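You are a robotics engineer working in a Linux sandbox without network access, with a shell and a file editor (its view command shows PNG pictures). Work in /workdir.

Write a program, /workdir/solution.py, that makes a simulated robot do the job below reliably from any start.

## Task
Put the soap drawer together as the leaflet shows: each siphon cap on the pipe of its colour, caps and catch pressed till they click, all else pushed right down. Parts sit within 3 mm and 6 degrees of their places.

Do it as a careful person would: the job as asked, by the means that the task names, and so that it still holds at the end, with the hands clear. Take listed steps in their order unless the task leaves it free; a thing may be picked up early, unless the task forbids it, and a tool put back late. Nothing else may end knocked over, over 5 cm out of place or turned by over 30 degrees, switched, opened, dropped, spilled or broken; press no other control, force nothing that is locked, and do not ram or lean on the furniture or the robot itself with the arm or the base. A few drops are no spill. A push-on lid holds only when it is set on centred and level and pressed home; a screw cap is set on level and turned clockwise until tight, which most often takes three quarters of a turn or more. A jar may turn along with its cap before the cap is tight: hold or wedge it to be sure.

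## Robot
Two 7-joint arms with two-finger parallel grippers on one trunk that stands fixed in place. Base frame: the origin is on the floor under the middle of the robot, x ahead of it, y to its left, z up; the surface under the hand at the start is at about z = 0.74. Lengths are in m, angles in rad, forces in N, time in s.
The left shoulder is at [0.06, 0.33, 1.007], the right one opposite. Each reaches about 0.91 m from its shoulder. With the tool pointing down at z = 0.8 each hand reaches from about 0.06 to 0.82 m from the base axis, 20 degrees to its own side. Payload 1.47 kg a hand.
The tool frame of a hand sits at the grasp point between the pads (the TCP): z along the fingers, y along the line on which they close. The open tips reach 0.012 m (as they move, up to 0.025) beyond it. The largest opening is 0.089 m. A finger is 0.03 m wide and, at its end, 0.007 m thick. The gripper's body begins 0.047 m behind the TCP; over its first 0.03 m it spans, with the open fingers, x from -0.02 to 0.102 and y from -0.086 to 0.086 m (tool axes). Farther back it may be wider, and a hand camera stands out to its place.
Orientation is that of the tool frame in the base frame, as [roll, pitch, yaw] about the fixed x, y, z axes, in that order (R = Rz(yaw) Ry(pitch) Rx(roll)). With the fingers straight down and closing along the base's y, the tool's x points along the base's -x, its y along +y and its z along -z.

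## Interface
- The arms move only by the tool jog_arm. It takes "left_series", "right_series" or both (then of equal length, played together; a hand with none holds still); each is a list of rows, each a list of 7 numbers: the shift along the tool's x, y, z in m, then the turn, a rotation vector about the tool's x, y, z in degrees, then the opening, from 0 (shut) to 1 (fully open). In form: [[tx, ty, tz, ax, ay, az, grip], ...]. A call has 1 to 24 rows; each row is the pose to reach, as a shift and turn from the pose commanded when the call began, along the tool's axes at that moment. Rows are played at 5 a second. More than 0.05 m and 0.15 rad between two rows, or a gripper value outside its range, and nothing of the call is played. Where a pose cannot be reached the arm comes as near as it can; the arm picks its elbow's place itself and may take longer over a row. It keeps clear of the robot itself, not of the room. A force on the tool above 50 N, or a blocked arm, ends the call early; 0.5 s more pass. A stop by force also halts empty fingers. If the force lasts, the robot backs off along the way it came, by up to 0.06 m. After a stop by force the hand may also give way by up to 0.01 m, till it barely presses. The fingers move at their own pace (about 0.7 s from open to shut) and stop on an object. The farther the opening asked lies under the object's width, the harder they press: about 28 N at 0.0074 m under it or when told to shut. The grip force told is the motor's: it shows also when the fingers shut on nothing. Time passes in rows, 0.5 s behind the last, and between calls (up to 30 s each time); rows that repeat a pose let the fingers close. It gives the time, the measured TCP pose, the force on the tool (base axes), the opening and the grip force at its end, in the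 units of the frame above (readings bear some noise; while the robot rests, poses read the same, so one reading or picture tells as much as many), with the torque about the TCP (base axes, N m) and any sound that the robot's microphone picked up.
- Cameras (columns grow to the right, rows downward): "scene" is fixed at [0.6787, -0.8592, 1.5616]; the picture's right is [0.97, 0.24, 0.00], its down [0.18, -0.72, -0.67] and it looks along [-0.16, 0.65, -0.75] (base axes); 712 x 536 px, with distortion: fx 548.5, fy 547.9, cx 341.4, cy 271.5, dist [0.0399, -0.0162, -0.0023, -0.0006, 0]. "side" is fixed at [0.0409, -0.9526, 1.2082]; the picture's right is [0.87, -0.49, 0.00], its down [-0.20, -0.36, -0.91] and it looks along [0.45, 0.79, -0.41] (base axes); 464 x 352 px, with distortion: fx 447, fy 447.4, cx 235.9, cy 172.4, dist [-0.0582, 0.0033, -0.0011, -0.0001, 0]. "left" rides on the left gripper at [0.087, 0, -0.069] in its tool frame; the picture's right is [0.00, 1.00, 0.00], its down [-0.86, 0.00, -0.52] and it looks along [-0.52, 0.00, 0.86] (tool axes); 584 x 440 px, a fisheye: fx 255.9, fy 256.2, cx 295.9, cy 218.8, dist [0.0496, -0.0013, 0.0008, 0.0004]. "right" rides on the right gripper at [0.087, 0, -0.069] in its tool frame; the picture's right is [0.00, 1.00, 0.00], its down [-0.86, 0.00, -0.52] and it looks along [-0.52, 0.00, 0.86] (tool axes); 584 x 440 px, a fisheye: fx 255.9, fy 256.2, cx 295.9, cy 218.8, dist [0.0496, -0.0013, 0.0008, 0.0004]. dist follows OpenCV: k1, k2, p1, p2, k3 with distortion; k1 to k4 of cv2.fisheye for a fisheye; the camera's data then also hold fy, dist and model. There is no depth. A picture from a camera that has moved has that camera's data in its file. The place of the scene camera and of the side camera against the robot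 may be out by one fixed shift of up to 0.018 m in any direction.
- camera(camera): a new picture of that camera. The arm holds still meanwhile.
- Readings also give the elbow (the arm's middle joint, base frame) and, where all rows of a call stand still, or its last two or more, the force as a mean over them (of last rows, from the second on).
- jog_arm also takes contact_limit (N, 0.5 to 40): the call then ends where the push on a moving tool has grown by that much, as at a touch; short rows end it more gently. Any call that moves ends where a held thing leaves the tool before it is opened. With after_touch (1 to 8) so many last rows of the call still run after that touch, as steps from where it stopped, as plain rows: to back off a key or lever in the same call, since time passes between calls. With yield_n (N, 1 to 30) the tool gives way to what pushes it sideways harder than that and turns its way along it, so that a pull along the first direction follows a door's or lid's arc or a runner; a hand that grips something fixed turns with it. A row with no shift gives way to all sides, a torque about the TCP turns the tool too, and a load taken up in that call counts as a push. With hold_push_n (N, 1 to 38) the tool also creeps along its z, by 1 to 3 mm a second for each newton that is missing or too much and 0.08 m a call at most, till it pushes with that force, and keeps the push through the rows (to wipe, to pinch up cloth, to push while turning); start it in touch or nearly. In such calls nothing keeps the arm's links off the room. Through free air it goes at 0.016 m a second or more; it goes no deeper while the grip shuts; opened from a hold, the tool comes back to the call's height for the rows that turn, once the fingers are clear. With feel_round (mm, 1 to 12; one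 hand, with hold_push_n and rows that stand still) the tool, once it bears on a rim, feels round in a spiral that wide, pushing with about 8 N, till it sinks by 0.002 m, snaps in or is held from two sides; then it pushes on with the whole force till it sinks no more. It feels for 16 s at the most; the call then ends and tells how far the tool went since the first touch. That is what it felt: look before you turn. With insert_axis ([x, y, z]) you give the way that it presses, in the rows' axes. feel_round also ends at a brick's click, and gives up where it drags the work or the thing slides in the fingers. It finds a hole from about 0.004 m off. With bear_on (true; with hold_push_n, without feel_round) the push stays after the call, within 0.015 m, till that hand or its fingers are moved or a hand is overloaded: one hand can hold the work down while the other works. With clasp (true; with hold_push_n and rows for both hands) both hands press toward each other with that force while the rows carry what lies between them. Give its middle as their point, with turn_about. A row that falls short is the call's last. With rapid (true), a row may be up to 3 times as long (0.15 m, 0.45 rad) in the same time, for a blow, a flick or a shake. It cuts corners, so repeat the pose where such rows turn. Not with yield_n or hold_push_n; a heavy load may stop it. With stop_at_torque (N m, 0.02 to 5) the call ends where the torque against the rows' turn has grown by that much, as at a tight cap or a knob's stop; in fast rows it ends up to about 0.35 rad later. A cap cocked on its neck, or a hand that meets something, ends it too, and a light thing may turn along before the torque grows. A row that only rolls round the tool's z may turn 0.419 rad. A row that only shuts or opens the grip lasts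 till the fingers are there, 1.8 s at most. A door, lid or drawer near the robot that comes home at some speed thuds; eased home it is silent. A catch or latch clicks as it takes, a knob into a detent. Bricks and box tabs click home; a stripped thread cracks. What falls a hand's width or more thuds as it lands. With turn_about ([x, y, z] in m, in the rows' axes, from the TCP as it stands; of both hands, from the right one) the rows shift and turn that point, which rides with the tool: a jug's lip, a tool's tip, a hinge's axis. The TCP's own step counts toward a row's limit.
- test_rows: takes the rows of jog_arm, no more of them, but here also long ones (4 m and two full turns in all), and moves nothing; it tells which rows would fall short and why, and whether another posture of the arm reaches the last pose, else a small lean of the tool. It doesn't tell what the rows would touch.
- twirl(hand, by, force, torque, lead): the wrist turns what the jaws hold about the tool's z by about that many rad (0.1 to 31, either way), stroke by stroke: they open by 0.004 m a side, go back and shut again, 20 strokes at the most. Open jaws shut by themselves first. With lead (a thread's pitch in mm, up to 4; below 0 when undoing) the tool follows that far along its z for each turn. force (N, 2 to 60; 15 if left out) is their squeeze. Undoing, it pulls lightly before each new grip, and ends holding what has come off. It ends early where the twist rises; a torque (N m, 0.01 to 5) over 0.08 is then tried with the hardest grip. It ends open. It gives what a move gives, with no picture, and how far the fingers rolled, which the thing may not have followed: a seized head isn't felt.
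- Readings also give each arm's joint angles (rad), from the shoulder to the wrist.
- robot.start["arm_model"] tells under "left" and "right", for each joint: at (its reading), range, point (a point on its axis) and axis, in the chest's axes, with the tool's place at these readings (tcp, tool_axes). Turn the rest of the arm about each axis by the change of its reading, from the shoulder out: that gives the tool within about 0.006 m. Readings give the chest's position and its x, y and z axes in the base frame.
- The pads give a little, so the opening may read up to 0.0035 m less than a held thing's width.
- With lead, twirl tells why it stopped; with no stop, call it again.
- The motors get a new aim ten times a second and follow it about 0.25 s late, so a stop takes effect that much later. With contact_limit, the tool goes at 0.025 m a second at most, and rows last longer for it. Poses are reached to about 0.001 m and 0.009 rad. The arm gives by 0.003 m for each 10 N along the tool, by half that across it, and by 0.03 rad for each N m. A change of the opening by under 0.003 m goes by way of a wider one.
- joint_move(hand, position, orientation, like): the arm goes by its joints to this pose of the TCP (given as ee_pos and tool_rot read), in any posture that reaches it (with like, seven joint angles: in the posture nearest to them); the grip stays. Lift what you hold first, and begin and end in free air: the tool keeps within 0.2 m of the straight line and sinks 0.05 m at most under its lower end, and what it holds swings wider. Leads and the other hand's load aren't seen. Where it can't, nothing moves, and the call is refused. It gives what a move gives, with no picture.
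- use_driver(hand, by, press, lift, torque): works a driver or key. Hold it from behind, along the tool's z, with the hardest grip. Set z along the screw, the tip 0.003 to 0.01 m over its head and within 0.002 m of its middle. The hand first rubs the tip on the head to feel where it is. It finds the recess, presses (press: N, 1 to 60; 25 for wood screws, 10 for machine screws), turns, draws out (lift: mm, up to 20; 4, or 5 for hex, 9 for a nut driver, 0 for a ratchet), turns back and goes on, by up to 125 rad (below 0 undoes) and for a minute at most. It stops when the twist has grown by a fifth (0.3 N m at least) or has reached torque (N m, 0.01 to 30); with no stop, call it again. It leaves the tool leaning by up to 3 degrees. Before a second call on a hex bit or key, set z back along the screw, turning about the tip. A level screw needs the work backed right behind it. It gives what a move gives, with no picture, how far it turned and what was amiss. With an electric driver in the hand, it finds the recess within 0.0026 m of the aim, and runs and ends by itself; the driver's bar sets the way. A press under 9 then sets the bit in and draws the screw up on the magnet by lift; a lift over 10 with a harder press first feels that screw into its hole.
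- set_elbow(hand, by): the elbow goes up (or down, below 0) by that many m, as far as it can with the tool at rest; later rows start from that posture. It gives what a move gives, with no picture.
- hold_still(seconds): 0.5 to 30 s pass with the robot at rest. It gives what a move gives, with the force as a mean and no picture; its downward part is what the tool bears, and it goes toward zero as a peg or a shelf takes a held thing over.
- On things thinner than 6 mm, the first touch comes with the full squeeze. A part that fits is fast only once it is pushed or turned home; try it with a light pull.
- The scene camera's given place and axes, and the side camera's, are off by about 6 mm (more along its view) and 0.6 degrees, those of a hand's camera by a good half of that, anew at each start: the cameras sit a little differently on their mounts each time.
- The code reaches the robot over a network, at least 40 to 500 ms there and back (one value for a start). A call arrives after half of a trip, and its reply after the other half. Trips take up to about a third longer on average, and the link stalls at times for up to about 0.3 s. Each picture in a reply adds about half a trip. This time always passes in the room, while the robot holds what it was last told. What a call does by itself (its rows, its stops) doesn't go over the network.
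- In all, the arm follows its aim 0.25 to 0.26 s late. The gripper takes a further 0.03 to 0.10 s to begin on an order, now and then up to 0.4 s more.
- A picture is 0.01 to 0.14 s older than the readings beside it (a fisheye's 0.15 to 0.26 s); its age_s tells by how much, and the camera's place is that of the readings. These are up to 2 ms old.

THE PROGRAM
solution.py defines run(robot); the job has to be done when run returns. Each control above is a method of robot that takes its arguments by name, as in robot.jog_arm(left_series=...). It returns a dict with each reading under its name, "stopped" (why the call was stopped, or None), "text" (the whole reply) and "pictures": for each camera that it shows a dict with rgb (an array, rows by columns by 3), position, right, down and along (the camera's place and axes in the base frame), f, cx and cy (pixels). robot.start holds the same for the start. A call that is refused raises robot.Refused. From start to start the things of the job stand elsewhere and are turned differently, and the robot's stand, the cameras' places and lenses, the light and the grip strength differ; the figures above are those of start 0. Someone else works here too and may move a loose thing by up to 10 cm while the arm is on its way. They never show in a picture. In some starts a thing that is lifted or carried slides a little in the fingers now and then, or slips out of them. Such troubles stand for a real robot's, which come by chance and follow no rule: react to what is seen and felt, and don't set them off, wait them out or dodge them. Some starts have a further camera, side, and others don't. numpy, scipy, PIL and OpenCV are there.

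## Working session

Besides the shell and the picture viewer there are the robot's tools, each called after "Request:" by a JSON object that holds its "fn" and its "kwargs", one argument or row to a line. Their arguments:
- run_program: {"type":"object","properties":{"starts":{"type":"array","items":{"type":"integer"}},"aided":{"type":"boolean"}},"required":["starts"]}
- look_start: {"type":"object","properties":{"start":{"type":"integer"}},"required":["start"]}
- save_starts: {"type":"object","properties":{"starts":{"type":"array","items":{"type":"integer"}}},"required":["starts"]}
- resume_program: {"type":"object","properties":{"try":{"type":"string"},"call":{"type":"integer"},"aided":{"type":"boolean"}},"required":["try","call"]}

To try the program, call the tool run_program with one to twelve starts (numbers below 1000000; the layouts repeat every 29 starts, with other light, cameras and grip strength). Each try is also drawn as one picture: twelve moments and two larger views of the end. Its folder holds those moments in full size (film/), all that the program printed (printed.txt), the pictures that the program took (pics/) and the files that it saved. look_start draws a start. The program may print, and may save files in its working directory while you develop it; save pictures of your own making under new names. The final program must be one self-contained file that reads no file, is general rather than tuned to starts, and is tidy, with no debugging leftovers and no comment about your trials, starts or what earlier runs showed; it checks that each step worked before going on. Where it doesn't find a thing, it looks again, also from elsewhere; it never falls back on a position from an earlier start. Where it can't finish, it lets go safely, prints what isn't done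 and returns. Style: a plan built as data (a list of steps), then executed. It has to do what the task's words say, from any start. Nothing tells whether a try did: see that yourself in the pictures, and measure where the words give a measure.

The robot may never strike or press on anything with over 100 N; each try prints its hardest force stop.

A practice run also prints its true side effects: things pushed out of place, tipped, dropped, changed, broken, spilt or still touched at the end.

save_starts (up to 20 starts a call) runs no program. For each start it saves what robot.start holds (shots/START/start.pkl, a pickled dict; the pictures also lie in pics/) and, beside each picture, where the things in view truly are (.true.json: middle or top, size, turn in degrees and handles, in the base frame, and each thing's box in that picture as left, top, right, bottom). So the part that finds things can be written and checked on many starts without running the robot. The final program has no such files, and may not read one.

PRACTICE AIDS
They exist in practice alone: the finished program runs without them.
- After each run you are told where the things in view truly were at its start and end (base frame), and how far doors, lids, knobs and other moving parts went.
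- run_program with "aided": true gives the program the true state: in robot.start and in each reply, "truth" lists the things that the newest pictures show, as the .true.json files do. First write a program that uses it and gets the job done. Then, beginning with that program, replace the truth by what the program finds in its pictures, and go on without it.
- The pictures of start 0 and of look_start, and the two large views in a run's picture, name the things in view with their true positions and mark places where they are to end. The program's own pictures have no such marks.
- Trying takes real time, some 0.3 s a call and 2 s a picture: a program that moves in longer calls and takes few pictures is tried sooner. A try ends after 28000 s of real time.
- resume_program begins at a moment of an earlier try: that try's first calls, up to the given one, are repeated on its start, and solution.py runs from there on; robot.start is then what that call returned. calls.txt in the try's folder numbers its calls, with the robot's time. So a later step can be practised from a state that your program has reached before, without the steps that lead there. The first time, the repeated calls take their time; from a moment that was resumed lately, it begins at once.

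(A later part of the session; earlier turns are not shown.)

```bash
cd /workdir && cat src/30* 
```

```text
# ---------------------------------------------------------------- fitting forms to pictures

BEARINGS = np.arange(16, dtype=np.float32) * np.pi / 8
COMPASS = np.c_[np.cos(BEARINGS), np.sin(BEARINGS)]


def ramp(value, low, high):
    return np.clip((value - low) / (high - low), 0, 1)


def likeness(colour, rgb):
    """How much each pixel (float, 0 to 1) looks like the named colour, from 0 to 1."""
    hsv = cv2.cvtColor(rgb.reshape(-1, 1, 3), cv2.COLOR_RGB2HSV).reshape(rgb.shape)
    hue, saturation, value = hsv[..., 0], hsv[..., 1], hsv[..., 2]

    def near(middle, width):
        return ramp(width - np.abs((hue - middle + 180) % 360 - 180), -4, 4)

    if colour in HUES:
        middle, width, least = HUES[colour]
        return near(middle, width) * ramp(saturation, least - 0.08, least + 0.08) * ramp(value, 0.03, 0.07)
    bluish = ramp((rgb[..., 2] - rgb[..., 0]) / (value + 0.03), -0.02, 0.08)
    if colour == "table":
        return bluish * near(200, 35) * (1 - ramp(saturation, 0.5, 0.62))
    if colour == "black":
        return (1 - bluish) * (1 - ramp(value, 0.25, 0.75)) * (1 - ramp(saturation * value, 0.1, 0.16))
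    if colour == "jet black":
        return (1 - bluish) * (1 - ramp(value, 0.1, 0.3)) * (1 - ramp(saturation * value, 0.06, 0.1))
    return (1 - bluish) * ramp(value, 0.16, 0.3) * (1 - ramp(saturation, 0.42, 0.56))


def plane_grid(area, height, pitch):
    """Points a pitch apart on a level plane, x by y."""
    x, y = np.meshgrid(*(np.arange(low, high, pitch) for low, high in area), indexing="ij")
    return np.dstack([x, y, np.full_like(x, height)]).astype(np.float32)


def camera_frame(picture):
    axes = np.c_[picture["right"], picture["down"], picture["along"]]
    return pose(picture["position"], Rotation.from_matrix(axes).as_matrix())


class Lens:
    """How a hand camera really sits, as a twist from its given place, how well that is known, and its cast."""

    def __init__(self):
        self.twist, self.cast = np.zeros(6), np.ones(3)
        self.weight = np.diag(1 / np.array([0.0025, 0.0025, 0.005, 0.005, 0.005, 0.005]) ** 2)


class View:
    """One fisheye picture with the place of its camera and whatever of the robot blocks it."""

    def __init__(self, picture, lens, blockers):
        self.rgb = cv2.GaussianBlur(picture["rgb"].astype(np.float32) / 255, (0, 0), 0.6)
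        self.given = camera_frame(picture)
        self.focal = float(picture["f"]), float(picture["fy"])
        self.centre = float(picture["cx"]), float(picture["cy"])
        self.bend = [float(k) for k in picture["dist"][3::-1]] + [1.0]
        self.lens, self.blockers = lens, blockers
        self.balance()
        self.tint = functools.lru_cache(None)(lambda colour: likeness(colour, self.rgb).astype(np.float32))

    def balance(self):
        """Takes out the picture's colour cast, going by the table top."""
        pixels, shown = self.cover(plane_grid(WORK_AREA, TABLE, 0.008))
        colours = self.sample(pixels)[shown]
        blueness = (colours[:, 2] - colours[:, 0]) / (colours.max(1) + 0.05)
        table = (blueness > 0.03) & (blueness < 0.5) & (colours[:, 1] > 0.15) & (colours[:, 1] < 0.7)
        if table.sum() > 300:
            colour = np.median(colours[table], 0)
            self.lens.cast = np.clip(np.log(colour[1] * TABLE_TINT) / np.log(colour), 0.88, 1.12)
        self.rgb = self.rgb ** self.lens.cast.astype(np.float32)

    @property
    def frame(self):
        return self.given @ twist(self.lens.twist)

    def loosened(self, steady):
        """The same view with a lens of its own, which may shift by the arm's play; the steady lens hardly may."""
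        view, play = copy.copy(self), 0.0003 if self.lens is steady else 0.001
        view.lens = copy.copy(self.lens)
        view.lens.weight = np.diag(1 / np.repeat([play, 3 * play], 3) ** 2)
        return view

    def veiled(self, boxes):
        """The same view with whatever lies in or behind the boxes left out."""
        view = copy.copy(self)
        view.blockers = Boxes.joined([self.blockers, boxes])
        return view

    def bent(self, angle):
        return functools.reduce(lambda total, k: total * angle * angle + k, self.bend) * angle

    def image_of(self, local):
        x, y, z = np.moveaxis(local, -1, 0)
        side = np.sqrt(x * x + y * y) + 1e-12
        scale = self.bent(np.arctan2(side, z)) / side
        return np.stack([x * scale * self.focal[0] + self.centre[0], y * scale * self.focal[1] + self.centre[1]], -1)

    def rays(self, pixels):
        flat, angles = (pixels - self.centre) / self.focal, np.linspace(0, 1.5, 150)
        angle = np.interp(np.linalg.norm(flat, axis=1), self.bent(angles), angles)
        return np.c_[unit(flat) * np.sin(angle)[:, None], np.cos(angle)] @ self.frame[:3, :3].T

    def pixels(self, points):
        return self.image_of(carry(inverse(self.frame), points))

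    def shows(self, pixels):
        """Which pixels lie in the picture and in the lens's circle."""
        rows, columns = self.rgb.shape[:2]
        right, down = pixels[..., 0] - columns / 2, pixels[..., 1] - rows / 2
        return (np.abs(down) < rows / 2 - 5) & (right * right + down * down < (columns / 2) ** 2)

    def cover(self, grid, *blockers):
        """The pixels that show a fine grid, and which of its points are in the picture and not hidden."""
        coarse = grid[2::4, 2::4]
        hidden = Boxes.joined([self.blockers, *blockers]).hide(self.frame[:3, 3], coarse.reshape(-1, 3))
        hidden = cv2.resize(hidden.reshape(coarse.shape[:2]).astype(np.float32), grid.shape[1::-1])
        pixels = self.image_of(cv2.transform(grid, inverse(self.frame)[:3]))
        return pixels, self.shows(pixels) & (hidden < 0.4)

    def sample(self, pixels, image=None):
        pixels = pixels.astype(np.float32)
        return cv2.remap(self.rgb if image is None else image, pixels[..., 0], pixels[..., 1],
                         cv2.INTER_LINEAR, borderMode=cv2.BORDER_REPLICATE)


@dataclass
class Edges:
    """Edge points of a form and where a picture shows them."""
    view: View
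    points: np.ndarray
    normals: np.ndarray
    found: np.ndarray
    trust: np.ndarray
    length: np.ndarray
    outline: np.ndarray
    index: np.ndarray


def is_shaded(shape, frame, blockers):
    """Whether a thing is black and walled in: nothing glares on it there, but the shadows round it are dark too."""
    middle = carry(frame, shape.middle)
    return shape.colour == "black" and blockers.hide(middle, middle + 0.3 * COMPASS @ [X, Y]).all()


def find_edges(view, shape, frame, blockers, reach):
    """Looks up to `reach` pixels across each edge in sight for the step in colour that belongs to it."""
    eye = view.frame[:3, 3]
    index, outline = shape.edges_from(carry(inverse(frame), eye))
    points = carry(frame, shape.points[index])
    here = view.pixels(points)
    keep = view.shows(here) & ~Boxes.joined([view.blockers, blockers]).hide(eye, points)
    index, outline, points, here = index[keep], outline[keep], points[keep], here[keep]
    if len(index) < 3:
        return None
    along = view.pixels(points + 1e-4 * shape.tangents[index] @ frame[:3, :3].T) - here
    length = np.linalg.norm(along, axis=1) * 1e4 * np.linalg.norm(points - eye, axis=1) / view.focal[0]
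    along = unit(along)
    normals = along[:, ::-1] * [1, -1]
    outward = view.pixels(points + 1e-4 * shape.outward[index] @ frame[:3, :3].T) - here
    normals *= np.where((normals * outward).sum(1) < 0, -1, 1)[:, None]
    steps = np.arange(-np.ceil(2 * reach) - 5, np.ceil(2 * reach) + 6) / 2
    line = here[:, None] + steps[:, None] * normals[:, None]
    strips = [view.sample(line + side * along[:, None]) for side in (-1.0, 0.0, 1.0)]
    profile = sum(strips) / 3
    change = np.linalg.norm(profile[:, 2:] - profile[:, :-2], axis=2)[:, 2:-2]
    own = np.zeros(profile.shape[:2])
    for colour in set(shape.colours[index]):
        rows = shape.colours[index] == colour
        own[rows] = likeness("jet black" if is_shaded(shape, frame, blockers) else colour, profile[rows])
    inner = maximum_filter1d(own, 4, origin=1)[:, :-6]
    outer = minimum_filter1d(own, 4, origin=-2)[:, 6:]
    level = profile.max(2)
    strength = np.minimum(change / (0.25 + (level[:, :-6] + level[:, 6:]) / 2), 0.5)
    crosswise = np.linalg.norm(strips[0] - strips[2], axis=2)[:, 3:-3] / 2
    fitting = np.where(outline[:, None], inner * (1 - 0.75 * outer), 0.25 * inner * outer)
    merit = np.sqrt(strength) * fitting * ramp(change - crosswise, 0, 0.02) * ramp(strength, 0.012, 0.04)
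    peak = (change[:, 1:-1] >= change[:, :-2]) & (change[:, 1:-1] > change[:, 2:])
    offsets = steps[4:-4]
    best = (merit[:, 1:-1] * peak * np.exp(-(offsets / reach) ** 2)).argmax(1)
    rows = np.arange(len(best))
    light = profile[rows[:, None], best[:, None] + np.arange(9)] ** 2.2
    rise = light[:, -1] - light[:, 0]
    passed = ((light - light[:, :1]) * rise[:, None]).sum(2) / ((rise * rise).sum(1)[:, None] + 1e-9)
    offset = offsets[best] + np.clip(2.25 - passed.clip(0, 1).sum(1) / 2, -1, 1)
    trust = np.minimum(merit[rows, best + 1] * peak[rows, best] / 0.4, 1)
    return Edges(view, shape.points[index], normals, here + offset[:, None] * normals, trust,
                 ramp(length, 0.15, 0.5), outline, index)


def misfit(edges, frame):
    """The edges' errors in pixels, and their slopes by a twist of the thing and of the camera."""
    view = edges.view
    to_camera = inverse(view.frame) @ frame
    local = carry(to_camera, edges.points)
    here = view.image_of(local)
    slope = np.stack([((view.image_of(local + 1e-5 * axis) - here) * edges.normals).sum(1)
                      for axis in np.eye(3)], 1) / 1e-5
    own = slope @ to_camera[:3, :3]
    return (((here - edges.found) * edges.normals).sum(1),
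            np.c_[own, np.cross(edges.points, own)], -np.c_[slope, np.cross(local, slope)])


@dataclass
class Fit:
    """A form being fitted. `weight` ties its frame to `prior`, as a twist in its own axes."""
    shape: Shape
    frame: np.ndarray
    weight: np.ndarray
    blockers: Boxes
    prior: np.ndarray = None
    score: float = 0.0
    views: list = None


NEAR, FAR, WIDE = (3, 2, 1.5), (8, 5, 3, 2, 1.5), (14, 10, 7, 5, 3, 2, 1.5)


def leeway(frame, axes, shift, swing):
    """The weight for a frame that may shift along and swing about the given axes by so much."""
    own = frame[:3, :3].T @ axes
    weight = np.zeros((6, 6))
    weight[:3, :3] = own @ np.diag(1 / np.square(shift)) @ own.T
    weight[3:, 3:] = own @ np.diag(1 / np.square(swing)) @ own.T
    return weight


def doubt_of_side(fit, views):
    """How much it counts against a fit that the pictures do not show the form's mark on its side."""
    mark, middle, votes = fit.shape.mark, fit.shape.middle, 0.0
    if mark is None:
        return 0.0
    marked, dark = np.array(mark.dark + mark.plain) / 1000, np.arange(len(mark.dark + mark.plain)) < len(mark.dark)
    opposite = marked - 2 * np.outer((marked - middle) @ mark.facing, mark.facing)
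    for view in views:
        eye = view.frame[:3, 3]
        front = unit(carry(inverse(fit.frame), eye) - middle) @ mark.facing
        points = carry(fit.frame, marked if front > 0 else opposite)
        pixels = view.pixels(points)
        shown = view.shows(pixels) & ~Boxes.joined([view.blockers, fit.blockers]).hide(eye, points)
        if abs(front) > 0.3 and shown[dark].any() and shown[~dark].any():
            light = view.sample(pixels[None])[0].mean(1)
            plain = ramp(np.median(light[shown & dark]) / (light[shown & ~dark].mean() + 0.01), 0.7, 0.9)
            votes += np.sign(front) * (2 * plain - 1)
    return mark.weight * np.clip(votes, 0, 1)


def body_pixels(fit, view, count=120):
    """The pixels at which a view shows some points from all over a form's body."""
    filling = fit.shape.filling
    points = carry(fit.frame, filling[np.random.default_rng(0).integers(len(filling), size=count)])
    pixels = view.pixels(points)
    return pixels[view.shows(pixels) & ~Boxes.joined([view.blockers, fit.blockers]).hide(view.frame[:3, 3], points)]


def doubt_of_cover(fit, views):
    """How much it counts against a fit that a white thing would show bare table, or a black one too little black."""
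    def share(colour):
        spots = [(view, body_pixels(fit, view)) for view in views]
        return np.concatenate([[0]] + [view.sample(at[None], view.tint(colour))[0] for view, at in spots if len(at)]).mean()

    if fit.shape.colour == "black":
        return 0.5 * ramp(share("jet black"), *((0.75, 0.5) if is_shaded(fit.shape, fit.frame, fit.blockers) else (0.25, 0.1)))
    return 0.5 * ramp(share("table"), 0.06, 0.25) if fit.shape.colour == "white" else 0.0


def adjust(fits, views, reaches, calibrate=False):
    """Moves the forms, and if asked the cameras, till the forms' edges lie on those in the pictures."""
    lenses = list(dict.fromkeys(view.lens for view in views)) if calibrate else []
    former = [lens.twist.copy() for lens in lenses]
    spans = [np.arange(6 * k, 6 * k + 6) for k in range(len(fits) + len(lenses))]
    for fit in fits:
        fit.prior = fit.frame.copy() if fit.prior is None else fit.prior
    for reach in reaches:
        sets = [(k, edges) for k, fit in enumerate(fits) for view in views
                if (edges := find_edges(view, fit.shape, fit.frame, fit.blockers, reach))]
        for width in (reach / 2, reach / 3, reach / 4):
            weight, pull = np.zeros((6 * len(spans),) * 2), np.zeros(6 * len(spans))
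            priors = [(fit.weight, twist_of(inverse(fit.prior) @ fit.frame)) for fit in fits]
            priors += [(lens.weight, lens.twist - old) for lens, old in zip(lenses, former)]
            for span, (tie, off) in zip(spans, priors):
                weight[np.ix_(span, span)] += tie
                pull[span] += tie @ off
            for k, edges in sets:
                error, slopes, camera = misfit(edges, fits[k].frame)
                span = spans[k]
                if calibrate:
                    slopes = np.c_[slopes, camera]
                    span = np.r_[span, spans[len(fits) + lenses.index(edges.view.lens)]]
                share = edges.trust * edges.length / (1 + (error / width) ** 2) ** 2
                weight[np.ix_(span, span)] += slopes.T @ (slopes * share[:, None])
                pull[span] += slopes.T @ (error * share)
            step = -np.linalg.solve(weight, pull)
            for fit, span in zip(fits, spans):
                fit.frame = fit.frame @ twist(step[span])
            for lens, span in zip(lenses, spans[len(fits):]):
                lens.twist = lens.twist + step[span]
    spread = np.linalg.inv(weight)
    for lens, span in zip(lenses, spans[len(fits):]):
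        lens.weight = np.linalg.inv(spread[np.ix_(span, span)])
    for k, fit in enumerate(fits):
        hits, count = 0.0, 8.0
        for edges in (edges for j, edges in sets if j == k):
            worth = np.where(edges.outline, 1.0, 0.3) * edges.length
            hits += worth @ (ramp(edges.trust, 0.07, 0.3) * np.exp(-(misfit(edges, fit.frame)[0] / 0.9) ** 2))
            count += worth.sum()
        fit.score = hits / count * (1 - doubt_of_side(fit, views)) * (1 - doubt_of_cover(fit, views))
        fit.views = views


def best_fit(start, frames, views, reaches=(NEAR, FAR, WIDE), steady=None):
    """The best fit from any of the frames; the first frame and the nearest reach are given the benefit."""
    def worth(k, rank):
        fit = start(frames[k])
        adjust([fit], [view.loosened(steady) for view in views], reaches[rank], calibrate=True)
        return fit.score - 0.03 * bool(k) - 0.01 * rank, fit

    return max(itertools.starmap(worth, np.ndindex(len(frames), len(reaches))), key=lambda pair: pair[0])[1]
```

```bash
cd /workdir && cat src/40* src/50*
```

```text
# ---------------------------------------------------------------- finding things

def edge_maps(views, colour, grid, blockers):
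    """For each outward bearing, how clearly the views show an edge of that colour at the grid's points."""
    total = np.zeros((len(BEARINGS), *grid.shape[:2]), np.float32)
    seen, sum_up = np.full(grid.shape[:2], 0.4, np.float32), np.ones((1, 3))
    for view in views:
        pixels, shown = view.cover(grid, blockers)
        seen += shown
        rgb, own = view.sample(pixels), view.sample(pixels, view.tint(colour))
        by_x, by_y = cv2.Sobel(rgb, -1, 0, 1), cv2.Sobel(rgb, -1, 1, 0)
        xx, yy, xy = (cv2.transform(product, sum_up) for product in (by_x * by_x, by_y * by_y, by_x * by_y))
        strength = ramp(np.sqrt(xx + yy) / (1 + 1.4 * cv2.transform(rgb, sum_up)), 0.03, 0.15)
        at = np.nonzero(shown & (strength > 0.05) & (cv2.dilate(own, None) > 0.1))
        bearing = np.arctan2(2 * xy[at], xx[at] - yy[at]) / 2
        across = 1.2 * np.array([np.cos(bearing), np.sin(bearing)])
        ahead, behind = (map_coordinates(own, at + side * across, order=1) for side in (1, -1))
        facing = np.cos(bearing - BEARINGS[:, None])
        merit = np.where(facing > 0, behind * (1 - 0.5 * ahead), ahead * (1 - 0.5 * behind))
        total[:, at[0], at[1]] += strength[at] * merit * np.exp(8 * (facing * facing - 1))
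    return np.stack([cv2.GaussianBlur(layer, (0, 0), 0.7) for layer in total / seen])


def level_outline(shape, frame, count=90):
    """Points on the edges, upright ones aside, that outline a form from above, and their outward bearings."""
    middle = carry(frame, shape.middle)
    eyes = [middle + 0.3 * Z + 0.2 * turn(k * np.pi / 3 * Z) @ X for k in range(6)]
    index = np.concatenate([seen[outline] for seen, outline in
                            (shape.edges_from(carry(inverse(frame), eye)) for eye in eyes)])
    index = np.sort(index[np.abs(shape.tangents[index] @ frame[2, :3]) < 0.85])
    index = index[np.linspace(0, len(index) - 1, min(count, len(index))).astype(int)]
    across = np.cross(shape.tangents[index] @ frame[:3, :3].T, Z)
    across *= np.sign((across * (shape.outward[index] @ frame[:3, :3].T)).sum(1))[:, None]
    return carry(frame, shape.points[index]), np.arctan2(across[:, 1], across[:, 0])


def resting(shape, rotation):
    """The frame, so turned, in which a form just touches the table, with its middle over the origin."""
    return pose(np.r_[-(rotation @ shape.middle)[:2], TABLE - (shape.corners @ rotation[2]).min()], rotation)


def rests_of(kind, slender=2.2):
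    """A thing upright, and the other ways in which it may rest: no higher than `slender` times its least width."""
    frames, ups = [], []
    for rotation in (turn(np.pi / 2 * axis) for axis in (0 * Y, Y, -Y, X, -X, 2 * Y)):
        size = np.ptp(kind.shape.corners @ rotation.T, axis=0)
        if not frames or size[2] < slender * size[:2].min() and all(rotation[2] @ up < 0.9 for up in ups):
            ups += [same[2, :3] for same in kind.alike(pose(rotation=rotation))]
            frames.append(resting(kind.shape, kind.shape.footed(rotation)))
    return frames


def leanings_of(kind):
    """The ways in which a long, flat thing may lie propped on others."""
    along = kind.shape.lengthwise
    return [resting(kind.shape, turn(pitch * np.cross(along, Z)) @ turn(roll * along))
            for pitch in (0, 0.08, 0.16, 0.25, 0.35) for roll in np.arange(8) * np.pi / 8 if along.any()]


def sweep(kind, rests, views, spots, blockers, count):
    """The likeliest frames of a thing that rests in one of these ways with its middle near one of the spots."""
    shape, pitch, maps, found = kind.shape, 0.003, {}, []
    rim = int(np.linalg.norm(shape.corners - shape.middle, axis=1).max() / pitch) + 2
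    low, high = spots.min(0)[:2], spots.max(0)[:2]
    grid = plane_grid(np.c_[low - rim * pitch, high + (rim + 1) * pitch], TABLE, pitch)
    rows, columns = np.array(grid.shape[:2]) - 2 * rim
    allowed = np.zeros((rows, columns), np.uint8)
    allowed[tuple(((spots[:, :2] - low) / pitch).astype(int).T)] = 1
    allowed = cv2.dilate(allowed, None)
    for rest in rests:
        points, bearings = level_outline(shape, rest)
        heights = np.rint((points[:, 2] - TABLE) / 0.006).astype(int)
        for height in set(heights) - set(maps):
            maps[height] = edge_maps(views, shape.colour, grid + np.float32(0.006 * height * Z), blockers)
        radius = np.linalg.norm(points[:, :2], axis=1).max()
        headings = np.arange(0, 2 * np.pi / (kind.fold if rest[2, 2] > 0.9 else 1), min(0.3, 2 * pitch / radius))
        merits = np.zeros((len(headings), rows, columns), np.float32)
        sides = np.rint(bearings * 2 / np.pi + 0.01).astype(int) % 4
        for merit, heading in zip(merits, headings):
            cells = rim + np.rint((points @ turn(heading * Z).T)[:, :2] / pitch).astype(int)
            layers = np.rint((bearings + heading) * 8 / np.pi).astype(int) % 16
            sums = np.zeros((4, rows, columns), np.float32)
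            for side, height, layer, (row, column) in zip(sides, heights, layers, cells):
                sums[side] += maps[height][layer, row:row + rows, column:column + columns]
            merit += allowed * np.sqrt(sums).sum(0) ** 2 / len(points)
        near, peaks = max(4, int(0.25 * radius / pitch)), []
        for _ in range(4 * count):
            k, row, column = np.unravel_index(merits.argmax(), merits.shape)
            frame = standing(*grid[row + rim, column + rim, :2], 0, headings[k]) @ rest
            if merits[k, row, column] > 0.03 and shape.boxes.at(frame).clearance(blockers, 0.0) > -0.009:
                peaks.append((merits[k, row, column], frame))
            alike = np.abs(wrapped(headings - headings[k])) < 0.5
            merits[alike, max(0, row - near):row + near + 1, max(0, column - near):column + near + 1] = 0
        found += peaks[:count]
    return [frame for merit, frame in found if merit > 0.4 * max(merit for merit, _ in found)]


def clouds(colour, views, spots, blockers):
    """The largest clouds of points over the spots at which the views agree on a colour."""
    grid = plane_grid(np.c_[spots.min(0) - 0.03, spots.max(0) + 0.03][:2], TABLE, 0.004)
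    layers = np.array([grid + np.float32(height * Z) for height in np.arange(0.002, 0.08, 0.005)])
    hits, seen = np.zeros((2, *layers.shape[:3]), np.float32)
    for view, k in itertools.product(views, range(len(layers))):
        pixels, shown = view.cover(layers[k], blockers)
        hits[k] += shown * view.sample(pixels, view.tint(colour))
        seen[k] += shown
    labels, _ = label(hits > np.maximum(1.3, 0.6 * seen), np.ones((3, 3, 3)))
    sizes = np.bincount(labels.ravel())[1:]
    return [layers[labels == k + 1] for k in np.argsort(-sizes)[:2] if sizes[k] > max(10, 0.1 * sizes.max())]


def touching_planes(shape, colour, view, cloud):
    """Planes through the camera (outward normal, offset) all round the patch of colour that shows a cloud."""
    eye, size = view.frame[:3, 3], np.linalg.norm(np.ptp(shape.corners, axis=0))
    patches, _ = label(view.tint(colour) > 0.5)
    own = map_coordinates(patches, view.pixels(cloud).T[::-1], order=0)
    rays = view.rays(np.argwhere(np.isin(patches, own[own > 0]))[:, ::-1])
    sight = cloud.mean(0) - eye
    spots = rays * np.linalg.norm(sight)
    rays = rays[(np.linalg.norm(spots - sight, axis=1) < 0.65 * size) & ~view.blockers.grown(0.002).hide(eye, eye + spots)]
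    if len(rays) < 20:
        return np.zeros((0, 4))
    axes = turn(swing_between(Z, unit(sight)))
    local = rays @ axes
    normals = unit(np.c_[COMPASS, -(local[:, :2] / local[:, 2:] @ COMPASS.T).max(0)]) @ axes.T
    return np.c_[normals, normals @ eye]


def tumbles(kind, colour, views, cloud, count=8):
    """The likeliest frames, turned any way, in which a thing fills the patches of colour that show a cloud."""
    shape, chance = kind.shape, np.random.default_rng(0)
    planes = np.concatenate([touching_planes(shape, colour, view, cloud) for view in views])
    if len(planes) <= len(BEARINGS):
        return []
    normals, offsets = np.r_[planes[:, :3], [-Z]], np.r_[planes[:, 3], -TABLE]
    corners = (shape.corners - shape.middle).astype(np.float32)

    def rated(rotations):
        wanted = offsets - ((normals @ rotations).astype(np.float32) @ corners.T).max(2)
        weight = np.ones_like(wanted)
        for _ in range(5):
            weighted = normals.T * weight[:, None]
            middles = np.linalg.solve(weighted @ normals, weighted @ wanted[..., None])[..., 0]
            beyond = (middles @ normals.T - wanted) / 0.002
            beyond[:, -1] = 3 * beyond[:, -1].clip(0)
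            share = np.where(beyond[:, :-1] > 0, 0.4, 1.0)
            weight = np.c_[share / (1 + beyond[:, :-1] ** 2), 9 * (beyond[:, -1] > 0)]
        return (share * np.log1p(beyond[:, :-1] ** 2)).sum(1) + beyond[:, -1] ** 2, middles

    rotations, frames = Rotation.from_quat(chance.normal(size=(3000, 4))).as_matrix(), []
    costs, _ = rated(rotations)
    for _ in range(count):
        first = best = rotations[costs.argmin()]
        for spread in (0.15, 0.1, 0.06, 0.03):
            near = best @ Rotation.from_rotvec(np.r_[[0 * Z], spread * chance.normal(size=(40, 3))]).as_matrix()
            near_costs, middles = rated(near)
            best, middle = near[near_costs.argmin()], middles[near_costs.argmin()]
        frames.append(pose(middle - best @ shape.middle, best))
        for same in kind.alike(pose(rotation=first)) + kind.alike(pose(rotation=best)):
            costs[(rotations * same[:3, :3]).sum((1, 2)) > 1 + 2 * np.cos(0.6)] = np.inf
    return frames


def best_views(views, point, count):
    """The nearest views that show the point."""
    def rank(view):
        shown = view.shows(view.pixels(point)) and not view.blockers.hide(view.frame[:3, 3], point[None])[0]
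        return np.linalg.norm(view.frame[:3, 3] - point) + (not shown)
    return sorted(views, key=rank)[:count]


def set_firmly(shape, frame, blockers):
    """The frame set square on the table, if the thing nearly stands so or has nothing else to lean on; or None."""
    middle = carry(frame, shape.middle)
    firm = shifted(resting(shape, shape.footed(frame[:3, :3])), middle * [1, 1, 0])
    alone = shape.boxes.at(frame).clearance(blockers, 0.004) >= 0.004
    tolerance = (0.2, 0.006) if alone else (0.1, 0.002) if frame[2, 2] > 0.9 else (0, 0)
    return firm if (np.abs([gap(firm, frame)[1], carry(firm, shape.middle)[2] - middle[2]]) < tolerance).all() else None


def settled(kind, frame, blockers):
    """A fit that starts from the frame; a thing that does not rest firmly on the table is free to lean."""
    firm = set_firmly(kind.shape, frame, blockers)
    frame, rise, lean = (frame, 0.003, 0.06) if firm is None else (firm, 0.0002, 0.001)
    return Fit(kind.shape, frame, leeway(frame, np.eye(3), (0.02, 0.02, rise), (lean, lean, 0.5)), blockers)


def right_way_round(kind, fit):
    """The fit or, where the pictures favour that, one of its half turns; all are judged at the very same place."""
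    about = pose(kind.shape.middle * Z)
    turns = [np.eye(4)] + [about @ pose(rotation=turn(np.pi * axis)) @ inverse(about) for axis in kind.half_turns]
    rivals = [Fit(fit.shape, fit.frame @ half, 1e12 * np.eye(6), fit.blockers) for half in turns]
    for rival in rivals:
        adjust([rival], fit.views, NEAR[-1:])
    best = max(rivals, key=lambda rival: rival.score + 0.015 * (rival is rivals[0]))
    return fit if best is rivals[0] else best


def belief(fit):
    """A fit's score, less where the thing would be mostly hidden, sunk in others, unsteady or not upright,
    or where it is white and lies so close along another that the edges may be that one's."""
    shape, frame = fit.shape, fit.frame
    corners, filling = carry(frame, shape.corners), carry(frame, shape.filling)
    free, lowest, centre = shape.boxes.at(frame).clearance(fit.blockers), corners[:, 2].min(), filling.mean(0)
    footing = ((corners - centre)[corners[:, 2] < lowest + 0.005, :2] @ COMPASS.T).max(0).min()
    topples = free > 0.004 and (lowest > TABLE + 0.005 or footing < -0.003)
    awry = 0.0 if frame[2, 2] > 0.9 else 0.08 if footing > 0.25 * (centre[2] - lowest) else 0.18
    shown = max(len(body_pixels(fit, view, 100)) for view in fit.views) / 100
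    alongside = (fit.blockers.grown(0.008).hold(filling) & (filling[:, 2] > TABLE + 0.016)).mean()
    grave = max(ramp(max(-free, TABLE + 0.003 - lowest), 0.005, 0.009), ramp(shown, 0.4, 0.15),
                ramp(alongside, 0.35, 0.6) * (shape.colour == "white"))
    return fit.score * (1 - max(0.5 * grave, 0.3 * topples, awry))


def identify(kind, rests, views, floors, blockers):
    """The best fit of a thing that rests on one of the floors, each a set of level spots, or has tumbled; or None."""
    shape = kind.shape

    def fitted(frame):
        near, fit = best_views(views, carry(frame, shape.middle), 4), settled(kind, frame, blockers)
        adjust([fit], near, (6, 4, 2.5, 1.5))
        fit = right_way_round(kind, fit)
        astray = np.linalg.norm((np.concatenate(floors) - carry(fit.frame, shape.middle))[:, :2], axis=1).min()
        fit.score = belief(fit) * (1 - 0.5 * ramp(astray, 0.004, 0.008))
        return fit

    fits = [fitted(frame) for spots in floors if len(spots) for frame in sweep(
        kind, [shifted(rest, Z * (spots[0, 2] - TABLE)) for rest in rests], views, spots, blockers, 3)]
    colour = "jet black" if shape.colour == "black" else shape.colour
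    for cloud in clouds(colour, views, np.concatenate(floors), blockers) if colour != "white" else ():
        fits += map(fitted, tumbles(kind, colour, best_views(views, cloud.mean(0), 4), cloud))
    if fits and shape.lengthwise.any():
        best = max(fits, key=lambda fit: fit.score).frame
        fits += [fitted(best @ pose(0.015 * k * shape.lengthwise)) for k in range(-4, 5)]
    return max(fits, key=lambda fit: fit.score, default=None)


def opened(mask, size):
    return cv2.morphologyEx(mask, cv2.MORPH_OPEN, np.ones((size, size), np.uint8))


class Ground:
    """The table top on a grid of 5 mm: how far it extends, and what stands along its back."""

    def __init__(self, views):
        self.grid = plane_grid(WORK_AREA, TABLE, 0.005)
        covers = [view.cover(self.grid) for view in views]
        votes = sum(shown * (view.sample(pixels, view.tint("table")) - 0.3)
                    for view, (pixels, shown) in zip(views, covers))
        bare = (votes > 0.2).astype(np.uint8)
        _, labels, stats, _ = cv2.connectedComponentsWithStats(opened(bare, 5))
        largest = (labels == 1 + stats[1:, cv2.CC_STAT_AREA].argmax()).astype(np.uint8)
        corners = cv2.boxPoints(cv2.minAreaRect(cv2.findNonZero(largest)))
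        top = cv2.fillConvexPoly(np.zeros_like(largest), np.rint(corners).astype(np.int32), 1)
        _, labels = cv2.connectedComponents(opened(top * (1 - bare) * (self.grid[..., 0] > 0.72), 8))
        behind = np.cumsum(np.isin(labels, labels[top.any(1)][-10:]) & (labels > 0), 0) > 0
        self.inland = cv2.distanceTransform(top * ~behind, cv2.DIST_L2, 5) * 0.005
        (_, back), (first, _) = WORK_AREA
        strips = [(first + 0.005 * k, 0.005 * behind[:, k:k + 6].sum(0).max()) for k in range(0, len(behind[0]), 6)]
        self.back_row = Boxes.spanning([[(back - max(depth, 0.06), back + 0.2), (y - 0.005, y + 0.03),
                                         (TABLE - 0.01, TABLE + 0.27)] for y, depth in strips])

    def margin(self, points):
        """How far the points lie from the table's edges and from its back row."""
        cells = np.rint((points[..., :2] - self.grid[0, 0, :2]) / 0.005).astype(int)
        return self.inland[tuple(np.moveaxis(cells.clip(0, np.array(self.inland.shape) - 1), -1, 0))]

    def floors(self, at, point, within, long):
        """Spots near a point where a thing may lie: on the table, on the rack, in the shell or, if long, across it."""
        spots = self.grid[self.inland > 0.012]
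        spots = spots[np.linalg.norm((spots - point)[:, :2], axis=1) < within]
        floors = []
        for kind, half, levels in ((RACK, (0.085, 0.125), [0.008]), (SHELL, (0.075, 0.102), [0.004] + [0.052] * long)):
            if kind in at:
                over = (np.abs(carry(inverse(at[kind]), spots)[:, :2]) < half).all(1)
                floors += [spots[over] + level * Z for level in levels]
                spots = spots[~over]
        return [spots] + floors

# ---------------------------------------------------------------- the arms

SHUT, IDLE_OPENING, FULL_OPENING = 0.0012, 0.012, 0.089
DOWN = np.diag([-1.0, 1.0, -1.0])


def tip_reach(opening):
    """How far the finger tips stand beyond the TCP; they swing forward as they shut."""
    return np.sqrt(0.055 ** 2 - (opening / 2 - 0.009) ** 2) - 0.03


@functools.lru_cache(None)
def hand_boxes(opening):
    """The gripper, its camera and the wrist in the tool's frame."""
    tip, side = tip_reach(opening) * 1000, opening * 500
    spans = [[span(18), span(40), (-47, tip - 42)], [(-26, 36), span(53), (-150, -45)],
             [(-62, -26), span(35), (-118, -72)], [(36, 116), span(24), (-102, -54)],
             [span(44), span(44), (-290, -150)]]
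    for s in (-1, 1):
        spans += [[span(15), (s * side, s * (side + 7)), (tip - 42, tip)],
                  [span(10), (s * side, s * (side + 13.5)), (tip - 45, tip - 7)],
                  [span(17), (s * (side + 2), s * (side + 26)), (tip - 55, tip - 36)],
                  [span(17), (s * (side + 2), s * (side + 50)), (-85, tip - 55)]]
    return Boxes.spanning(np.array(spans) / 1000)


class Chain:
    """An arm's kinematics, for many postures at once."""

    def __init__(self, start, side):
        model = start["arm_model"][side]
        chest = pose(start["chest position"], np.transpose(start["chest axes"]))
        self.zero, self.range = np.array(model["at"]), np.array(model["range"])
        self.points, self.axes = carry(chest, model["point"]), unit(np.array(model["axis"]) @ chest[:3, :3].T)
        self.tool = chest @ pose(model["tcp"], Rotation.from_matrix(np.transpose(model["tool_axes"])).as_matrix())
        self.shoulder = self.points[0]
        self.limits = self.range + [0.15, -0.15]
        self.limits[3, 0] = 0.72

    def forward(self, joints):
        """The tool frames, and each joint's point and axis."""
        frames, points, axes = np.tile(np.eye(4), (len(joints), 1, 1)), [], []
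        for point, axis, angle in zip(self.points, self.axes, (joints - self.zero).T):
            points.append(frames[:, :3, :3] @ point + frames[:, :3, 3])
            axes.append(frames[:, :3, :3] @ axis)
            step = np.tile(np.eye(4), (len(joints), 1, 1))
            step[:, :3, :3] = Rotation.from_rotvec(angle[:, None] * axis).as_matrix()
            step[:, :3, 3] = point - step[:, :3, :3] @ point
            frames = frames @ step
        return frames @ self.tool, np.stack(points, 1), np.stack(axes, 1)

    def slack(self, frames):
        """How much farther than these tool frames the arm could comfortably stretch."""
        wrist = frames[..., :3, 3] - 0.247 * frames[..., :3, 2] - self.shoulder
        along = (wrist * frames[..., :3, 2]).sum(-1)
        aside = np.sqrt(np.maximum((wrist ** 2).sum(-1) - along ** 2, 0))
        return 0.632 - np.hypot(along, aside - 0.076)

    def solve(self, frames):
        """Elbow-up postures for the tool frames, and which of them are well within the joints' ranges."""
        frames = np.asarray(frames).reshape(-1, 4, 4)
        if not len(frames):
            return np.zeros((0, 7)), np.zeros(0, bool)
        wrist = frames[:, :3, 3] - 0.247 * frames[:, :3, 2] - self.shoulder
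        rest = np.tile([0.0, 0.2, 0.0, 1.4, 0.0, 1.2, 0.0], (len(frames), 1))
        ahead = self.forward(rest[:1])[1][0, 5] - self.shoulder
        bearing = np.arctan2(wrist[:, 1], wrist[:, 0]) - np.arctan2(ahead[1], ahead[0])
        rest[:, 0] = np.sign(self.axes[0, 2]) * wrapped(bearing)
        joints = rest.copy()
        for k in range(22):
            reached, points, axes = self.forward(joints)
            swing = turn_of(frames[:, :3, :3] @ reached[:, :3, :3].transpose(0, 2, 1))
            if k == 0:
                joints[:, 6] = (swing * axes[:, 6]).sum(1)
                continue
            error = np.c_[frames[:, :3, 3] - reached[:, :3, 3], 0.3 * swing]
            slopes = np.concatenate([np.cross(axes, reached[:, None, :3, 3] - points), 0.3 * axes], 2)
            normal = slopes.transpose(0, 2, 1) @ slopes + 1e-4 * np.eye(6)
            step = (slopes @ np.linalg.solve(normal, error[..., None]))[..., 0]
            joints += step * np.minimum(1, 0.4 / (np.abs(step).max(1, keepdims=True) + 1e-9))
            joints[:, :6] = joints[:, :6].clip(*self.limits[:6].T)
        joints[:, 6] = wrapped(joints[:, 6])
        return joints, (np.linalg.norm(error, axis=1) < 0.002) & (np.abs(joints[:, 6]) < 2.85)

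    def links(self, joints):
        """Boxes round the upper arm, the forearm and the wrist."""
        frames, points, _ = self.forward(np.array([joints], float))
        line = [*points[0, [1, 3, 5]], carry(frames[0], -0.2 * Z)]
        middles, axes, halves = [], [], []
        for start, end in zip(line, line[1:]):
            along = unit(end - start)
            aside = unit(np.cross(along, Z + 0.01 * X))
            middles.append((start + end) / 2)
            axes.append(np.c_[along, aside, np.cross(along, aside)])
            halves.append([np.linalg.norm(end - start) / 2 + 0.04, 0.05, 0.05])
        return Boxes(np.array(middles), np.array(axes), np.array(halves))


def glide(start, end, stride=0.045, spin=None):
    """Frames a row apart on a straight line; the tool's z swings the short way while it rolls by `spin`."""
    swing = swing_between(start[:3, 2], end[:3, 2])
    if spin is None:
        spin = roll_between(start, end)
    way = end[:3, 3] - start[:3, 3]
    count = int(np.ceil(max(np.linalg.norm(way) / stride, np.hypot(np.linalg.norm(swing), spin) / 0.14, 1e-6)))
    return [pose(start[:3, 3] + share * way, turn(share * swing) @ start[:3, :3] @ turn(share * spin * Z))
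            for share in np.arange(1, count + 1) / count]


class Hand:
    """One arm with its gripper and camera: its newest readings and its plain moves."""

    def __init__(self, robot, side, order):
        self.robot, self.side, self.order = robot, side, order
        self.chain, self.lens = Chain(robot.start, side), Lens()
        self.outward = Y if side == "left" else -Y
        self.read(robot.start)
        self.asked = self.opening
        self.camera = inverse(self.frame) @ camera_frame(robot.start["pictures"][side])
        self.load, self.clicked = None, False

    def read(self, reply):
        side = self.side
        self.frame = pose(reply[f"{side}_ee_pos"], Rotation.from_euler("xyz", reply[f"{side}_tool_rot"]).as_matrix())
        self.force, self.joints = np.array(reply[f"{side}_force"]), np.array(reply[f"{side}_joint angles"])
        self.opening = float(np.clip(reply[f"{side}_opening"], 0, FULL_OPENING))

    def boxes(self):
        return hand_boxes(round(self.opening, 3)).at(self.frame)

    def body(self):
        return Boxes.joined([self.boxes(), self.chain.links(self.joints)])

    def held(self):
        return self.frame @ inverse(self.load.grasp.frame)

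    def rows(self, base, frames):
        moves = [twist_of(inverse(base) @ frame) for frame in frames]
        for before, move in zip(moves, moves[1:]):
            other_way = move[3:] - 2 * np.pi * unit(move[3:])
            move[3:] = min(move[3:], other_way, key=lambda spin: np.linalg.norm(spin - before[3:]))
        return {f"{self.side}_series": [[*move[:3].tolist(), *np.degrees(move[3:]).tolist(),
                                         min(1.0, self.asked / FULL_OPENING)] for move in moves]}

    def play(self, frames, **options):
        """Leads the tool through the frames; false where it was stopped, other than for a slip already known."""
        base, calls = self.frame, -(-len(frames) // 24)
        for chunk in np.array_split(np.array(frames), calls):
            reply = self.order("jog_arm", **self.rows(base, chunk), **options)
            self.clicked |= any(sound in str(reply.get("heard")) for sound in ("snap", "click"))
            if "left the tool" in str(reply["stopped"]):
                return self.play(frames, **options)
            if reply["stopped"]:
                return False
            base = chunk[-1]
        return True

    def rest(self, rows=1):
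        return self.play([self.frame] * rows)

    def follow(self, frames):
        """Plays a path and waits for the arm; true if it has come to the path's end."""
        if not self.play(frames + frames[-1:]):
            return False
        for _ in range(4):
            before = self.frame
            if gap(before, frames[-1])[0] < 0.005 or not self.rest() or gap(before, self.frame)[0] < 0.0005:
                break
        distance, angle = gap(self.frame, frames[-1])
        return distance < 0.012 and angle < 0.06

    def trim(self, target, within=0.0004, lever=0.05):
        """Works off what the arm's play leaves between the tool and a frame close by."""
        for attempt in range(6):
            distance, angle = gap(self.frame, target)
            if max(distance, angle * lever) < within * (1 + 0.25 * attempt):
                break
            self.play(glide(self.frame, between(self.frame, target, 1.0 if distance > 0.0015 else 0.7)))

    def feel(self, target, limit, stride=0.004):
        """Goes straight and slowly to the target; false if it met a push of `limit` on the way."""
        return self.play(glide(self.frame, target, stride), contact_limit=limit)

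    def push(self, force, rows=6, **options):
        """Bears straight down with that force."""
        self.play([self.frame] * rows, hold_push_n=force, insert_axis=(-self.frame[2, :3]).tolist(), **options)

    def set_opening(self, opening):
        self.asked = float(np.clip(opening, 0, FULL_OPENING))
        self.rest(2)

    def reaches_along(self, frames):
        """Whether the robot itself expects to follow these frames from its present posture."""
        picks = np.unique(np.linspace(0, len(frames) - 1, min(len(frames), 24)).round().astype(int))
        reply = self.robot.test_rows(**self.rows(self.frame, [frames[k] for k in picks]))
        return f"{self.side} hand would fall short" not in reply
```

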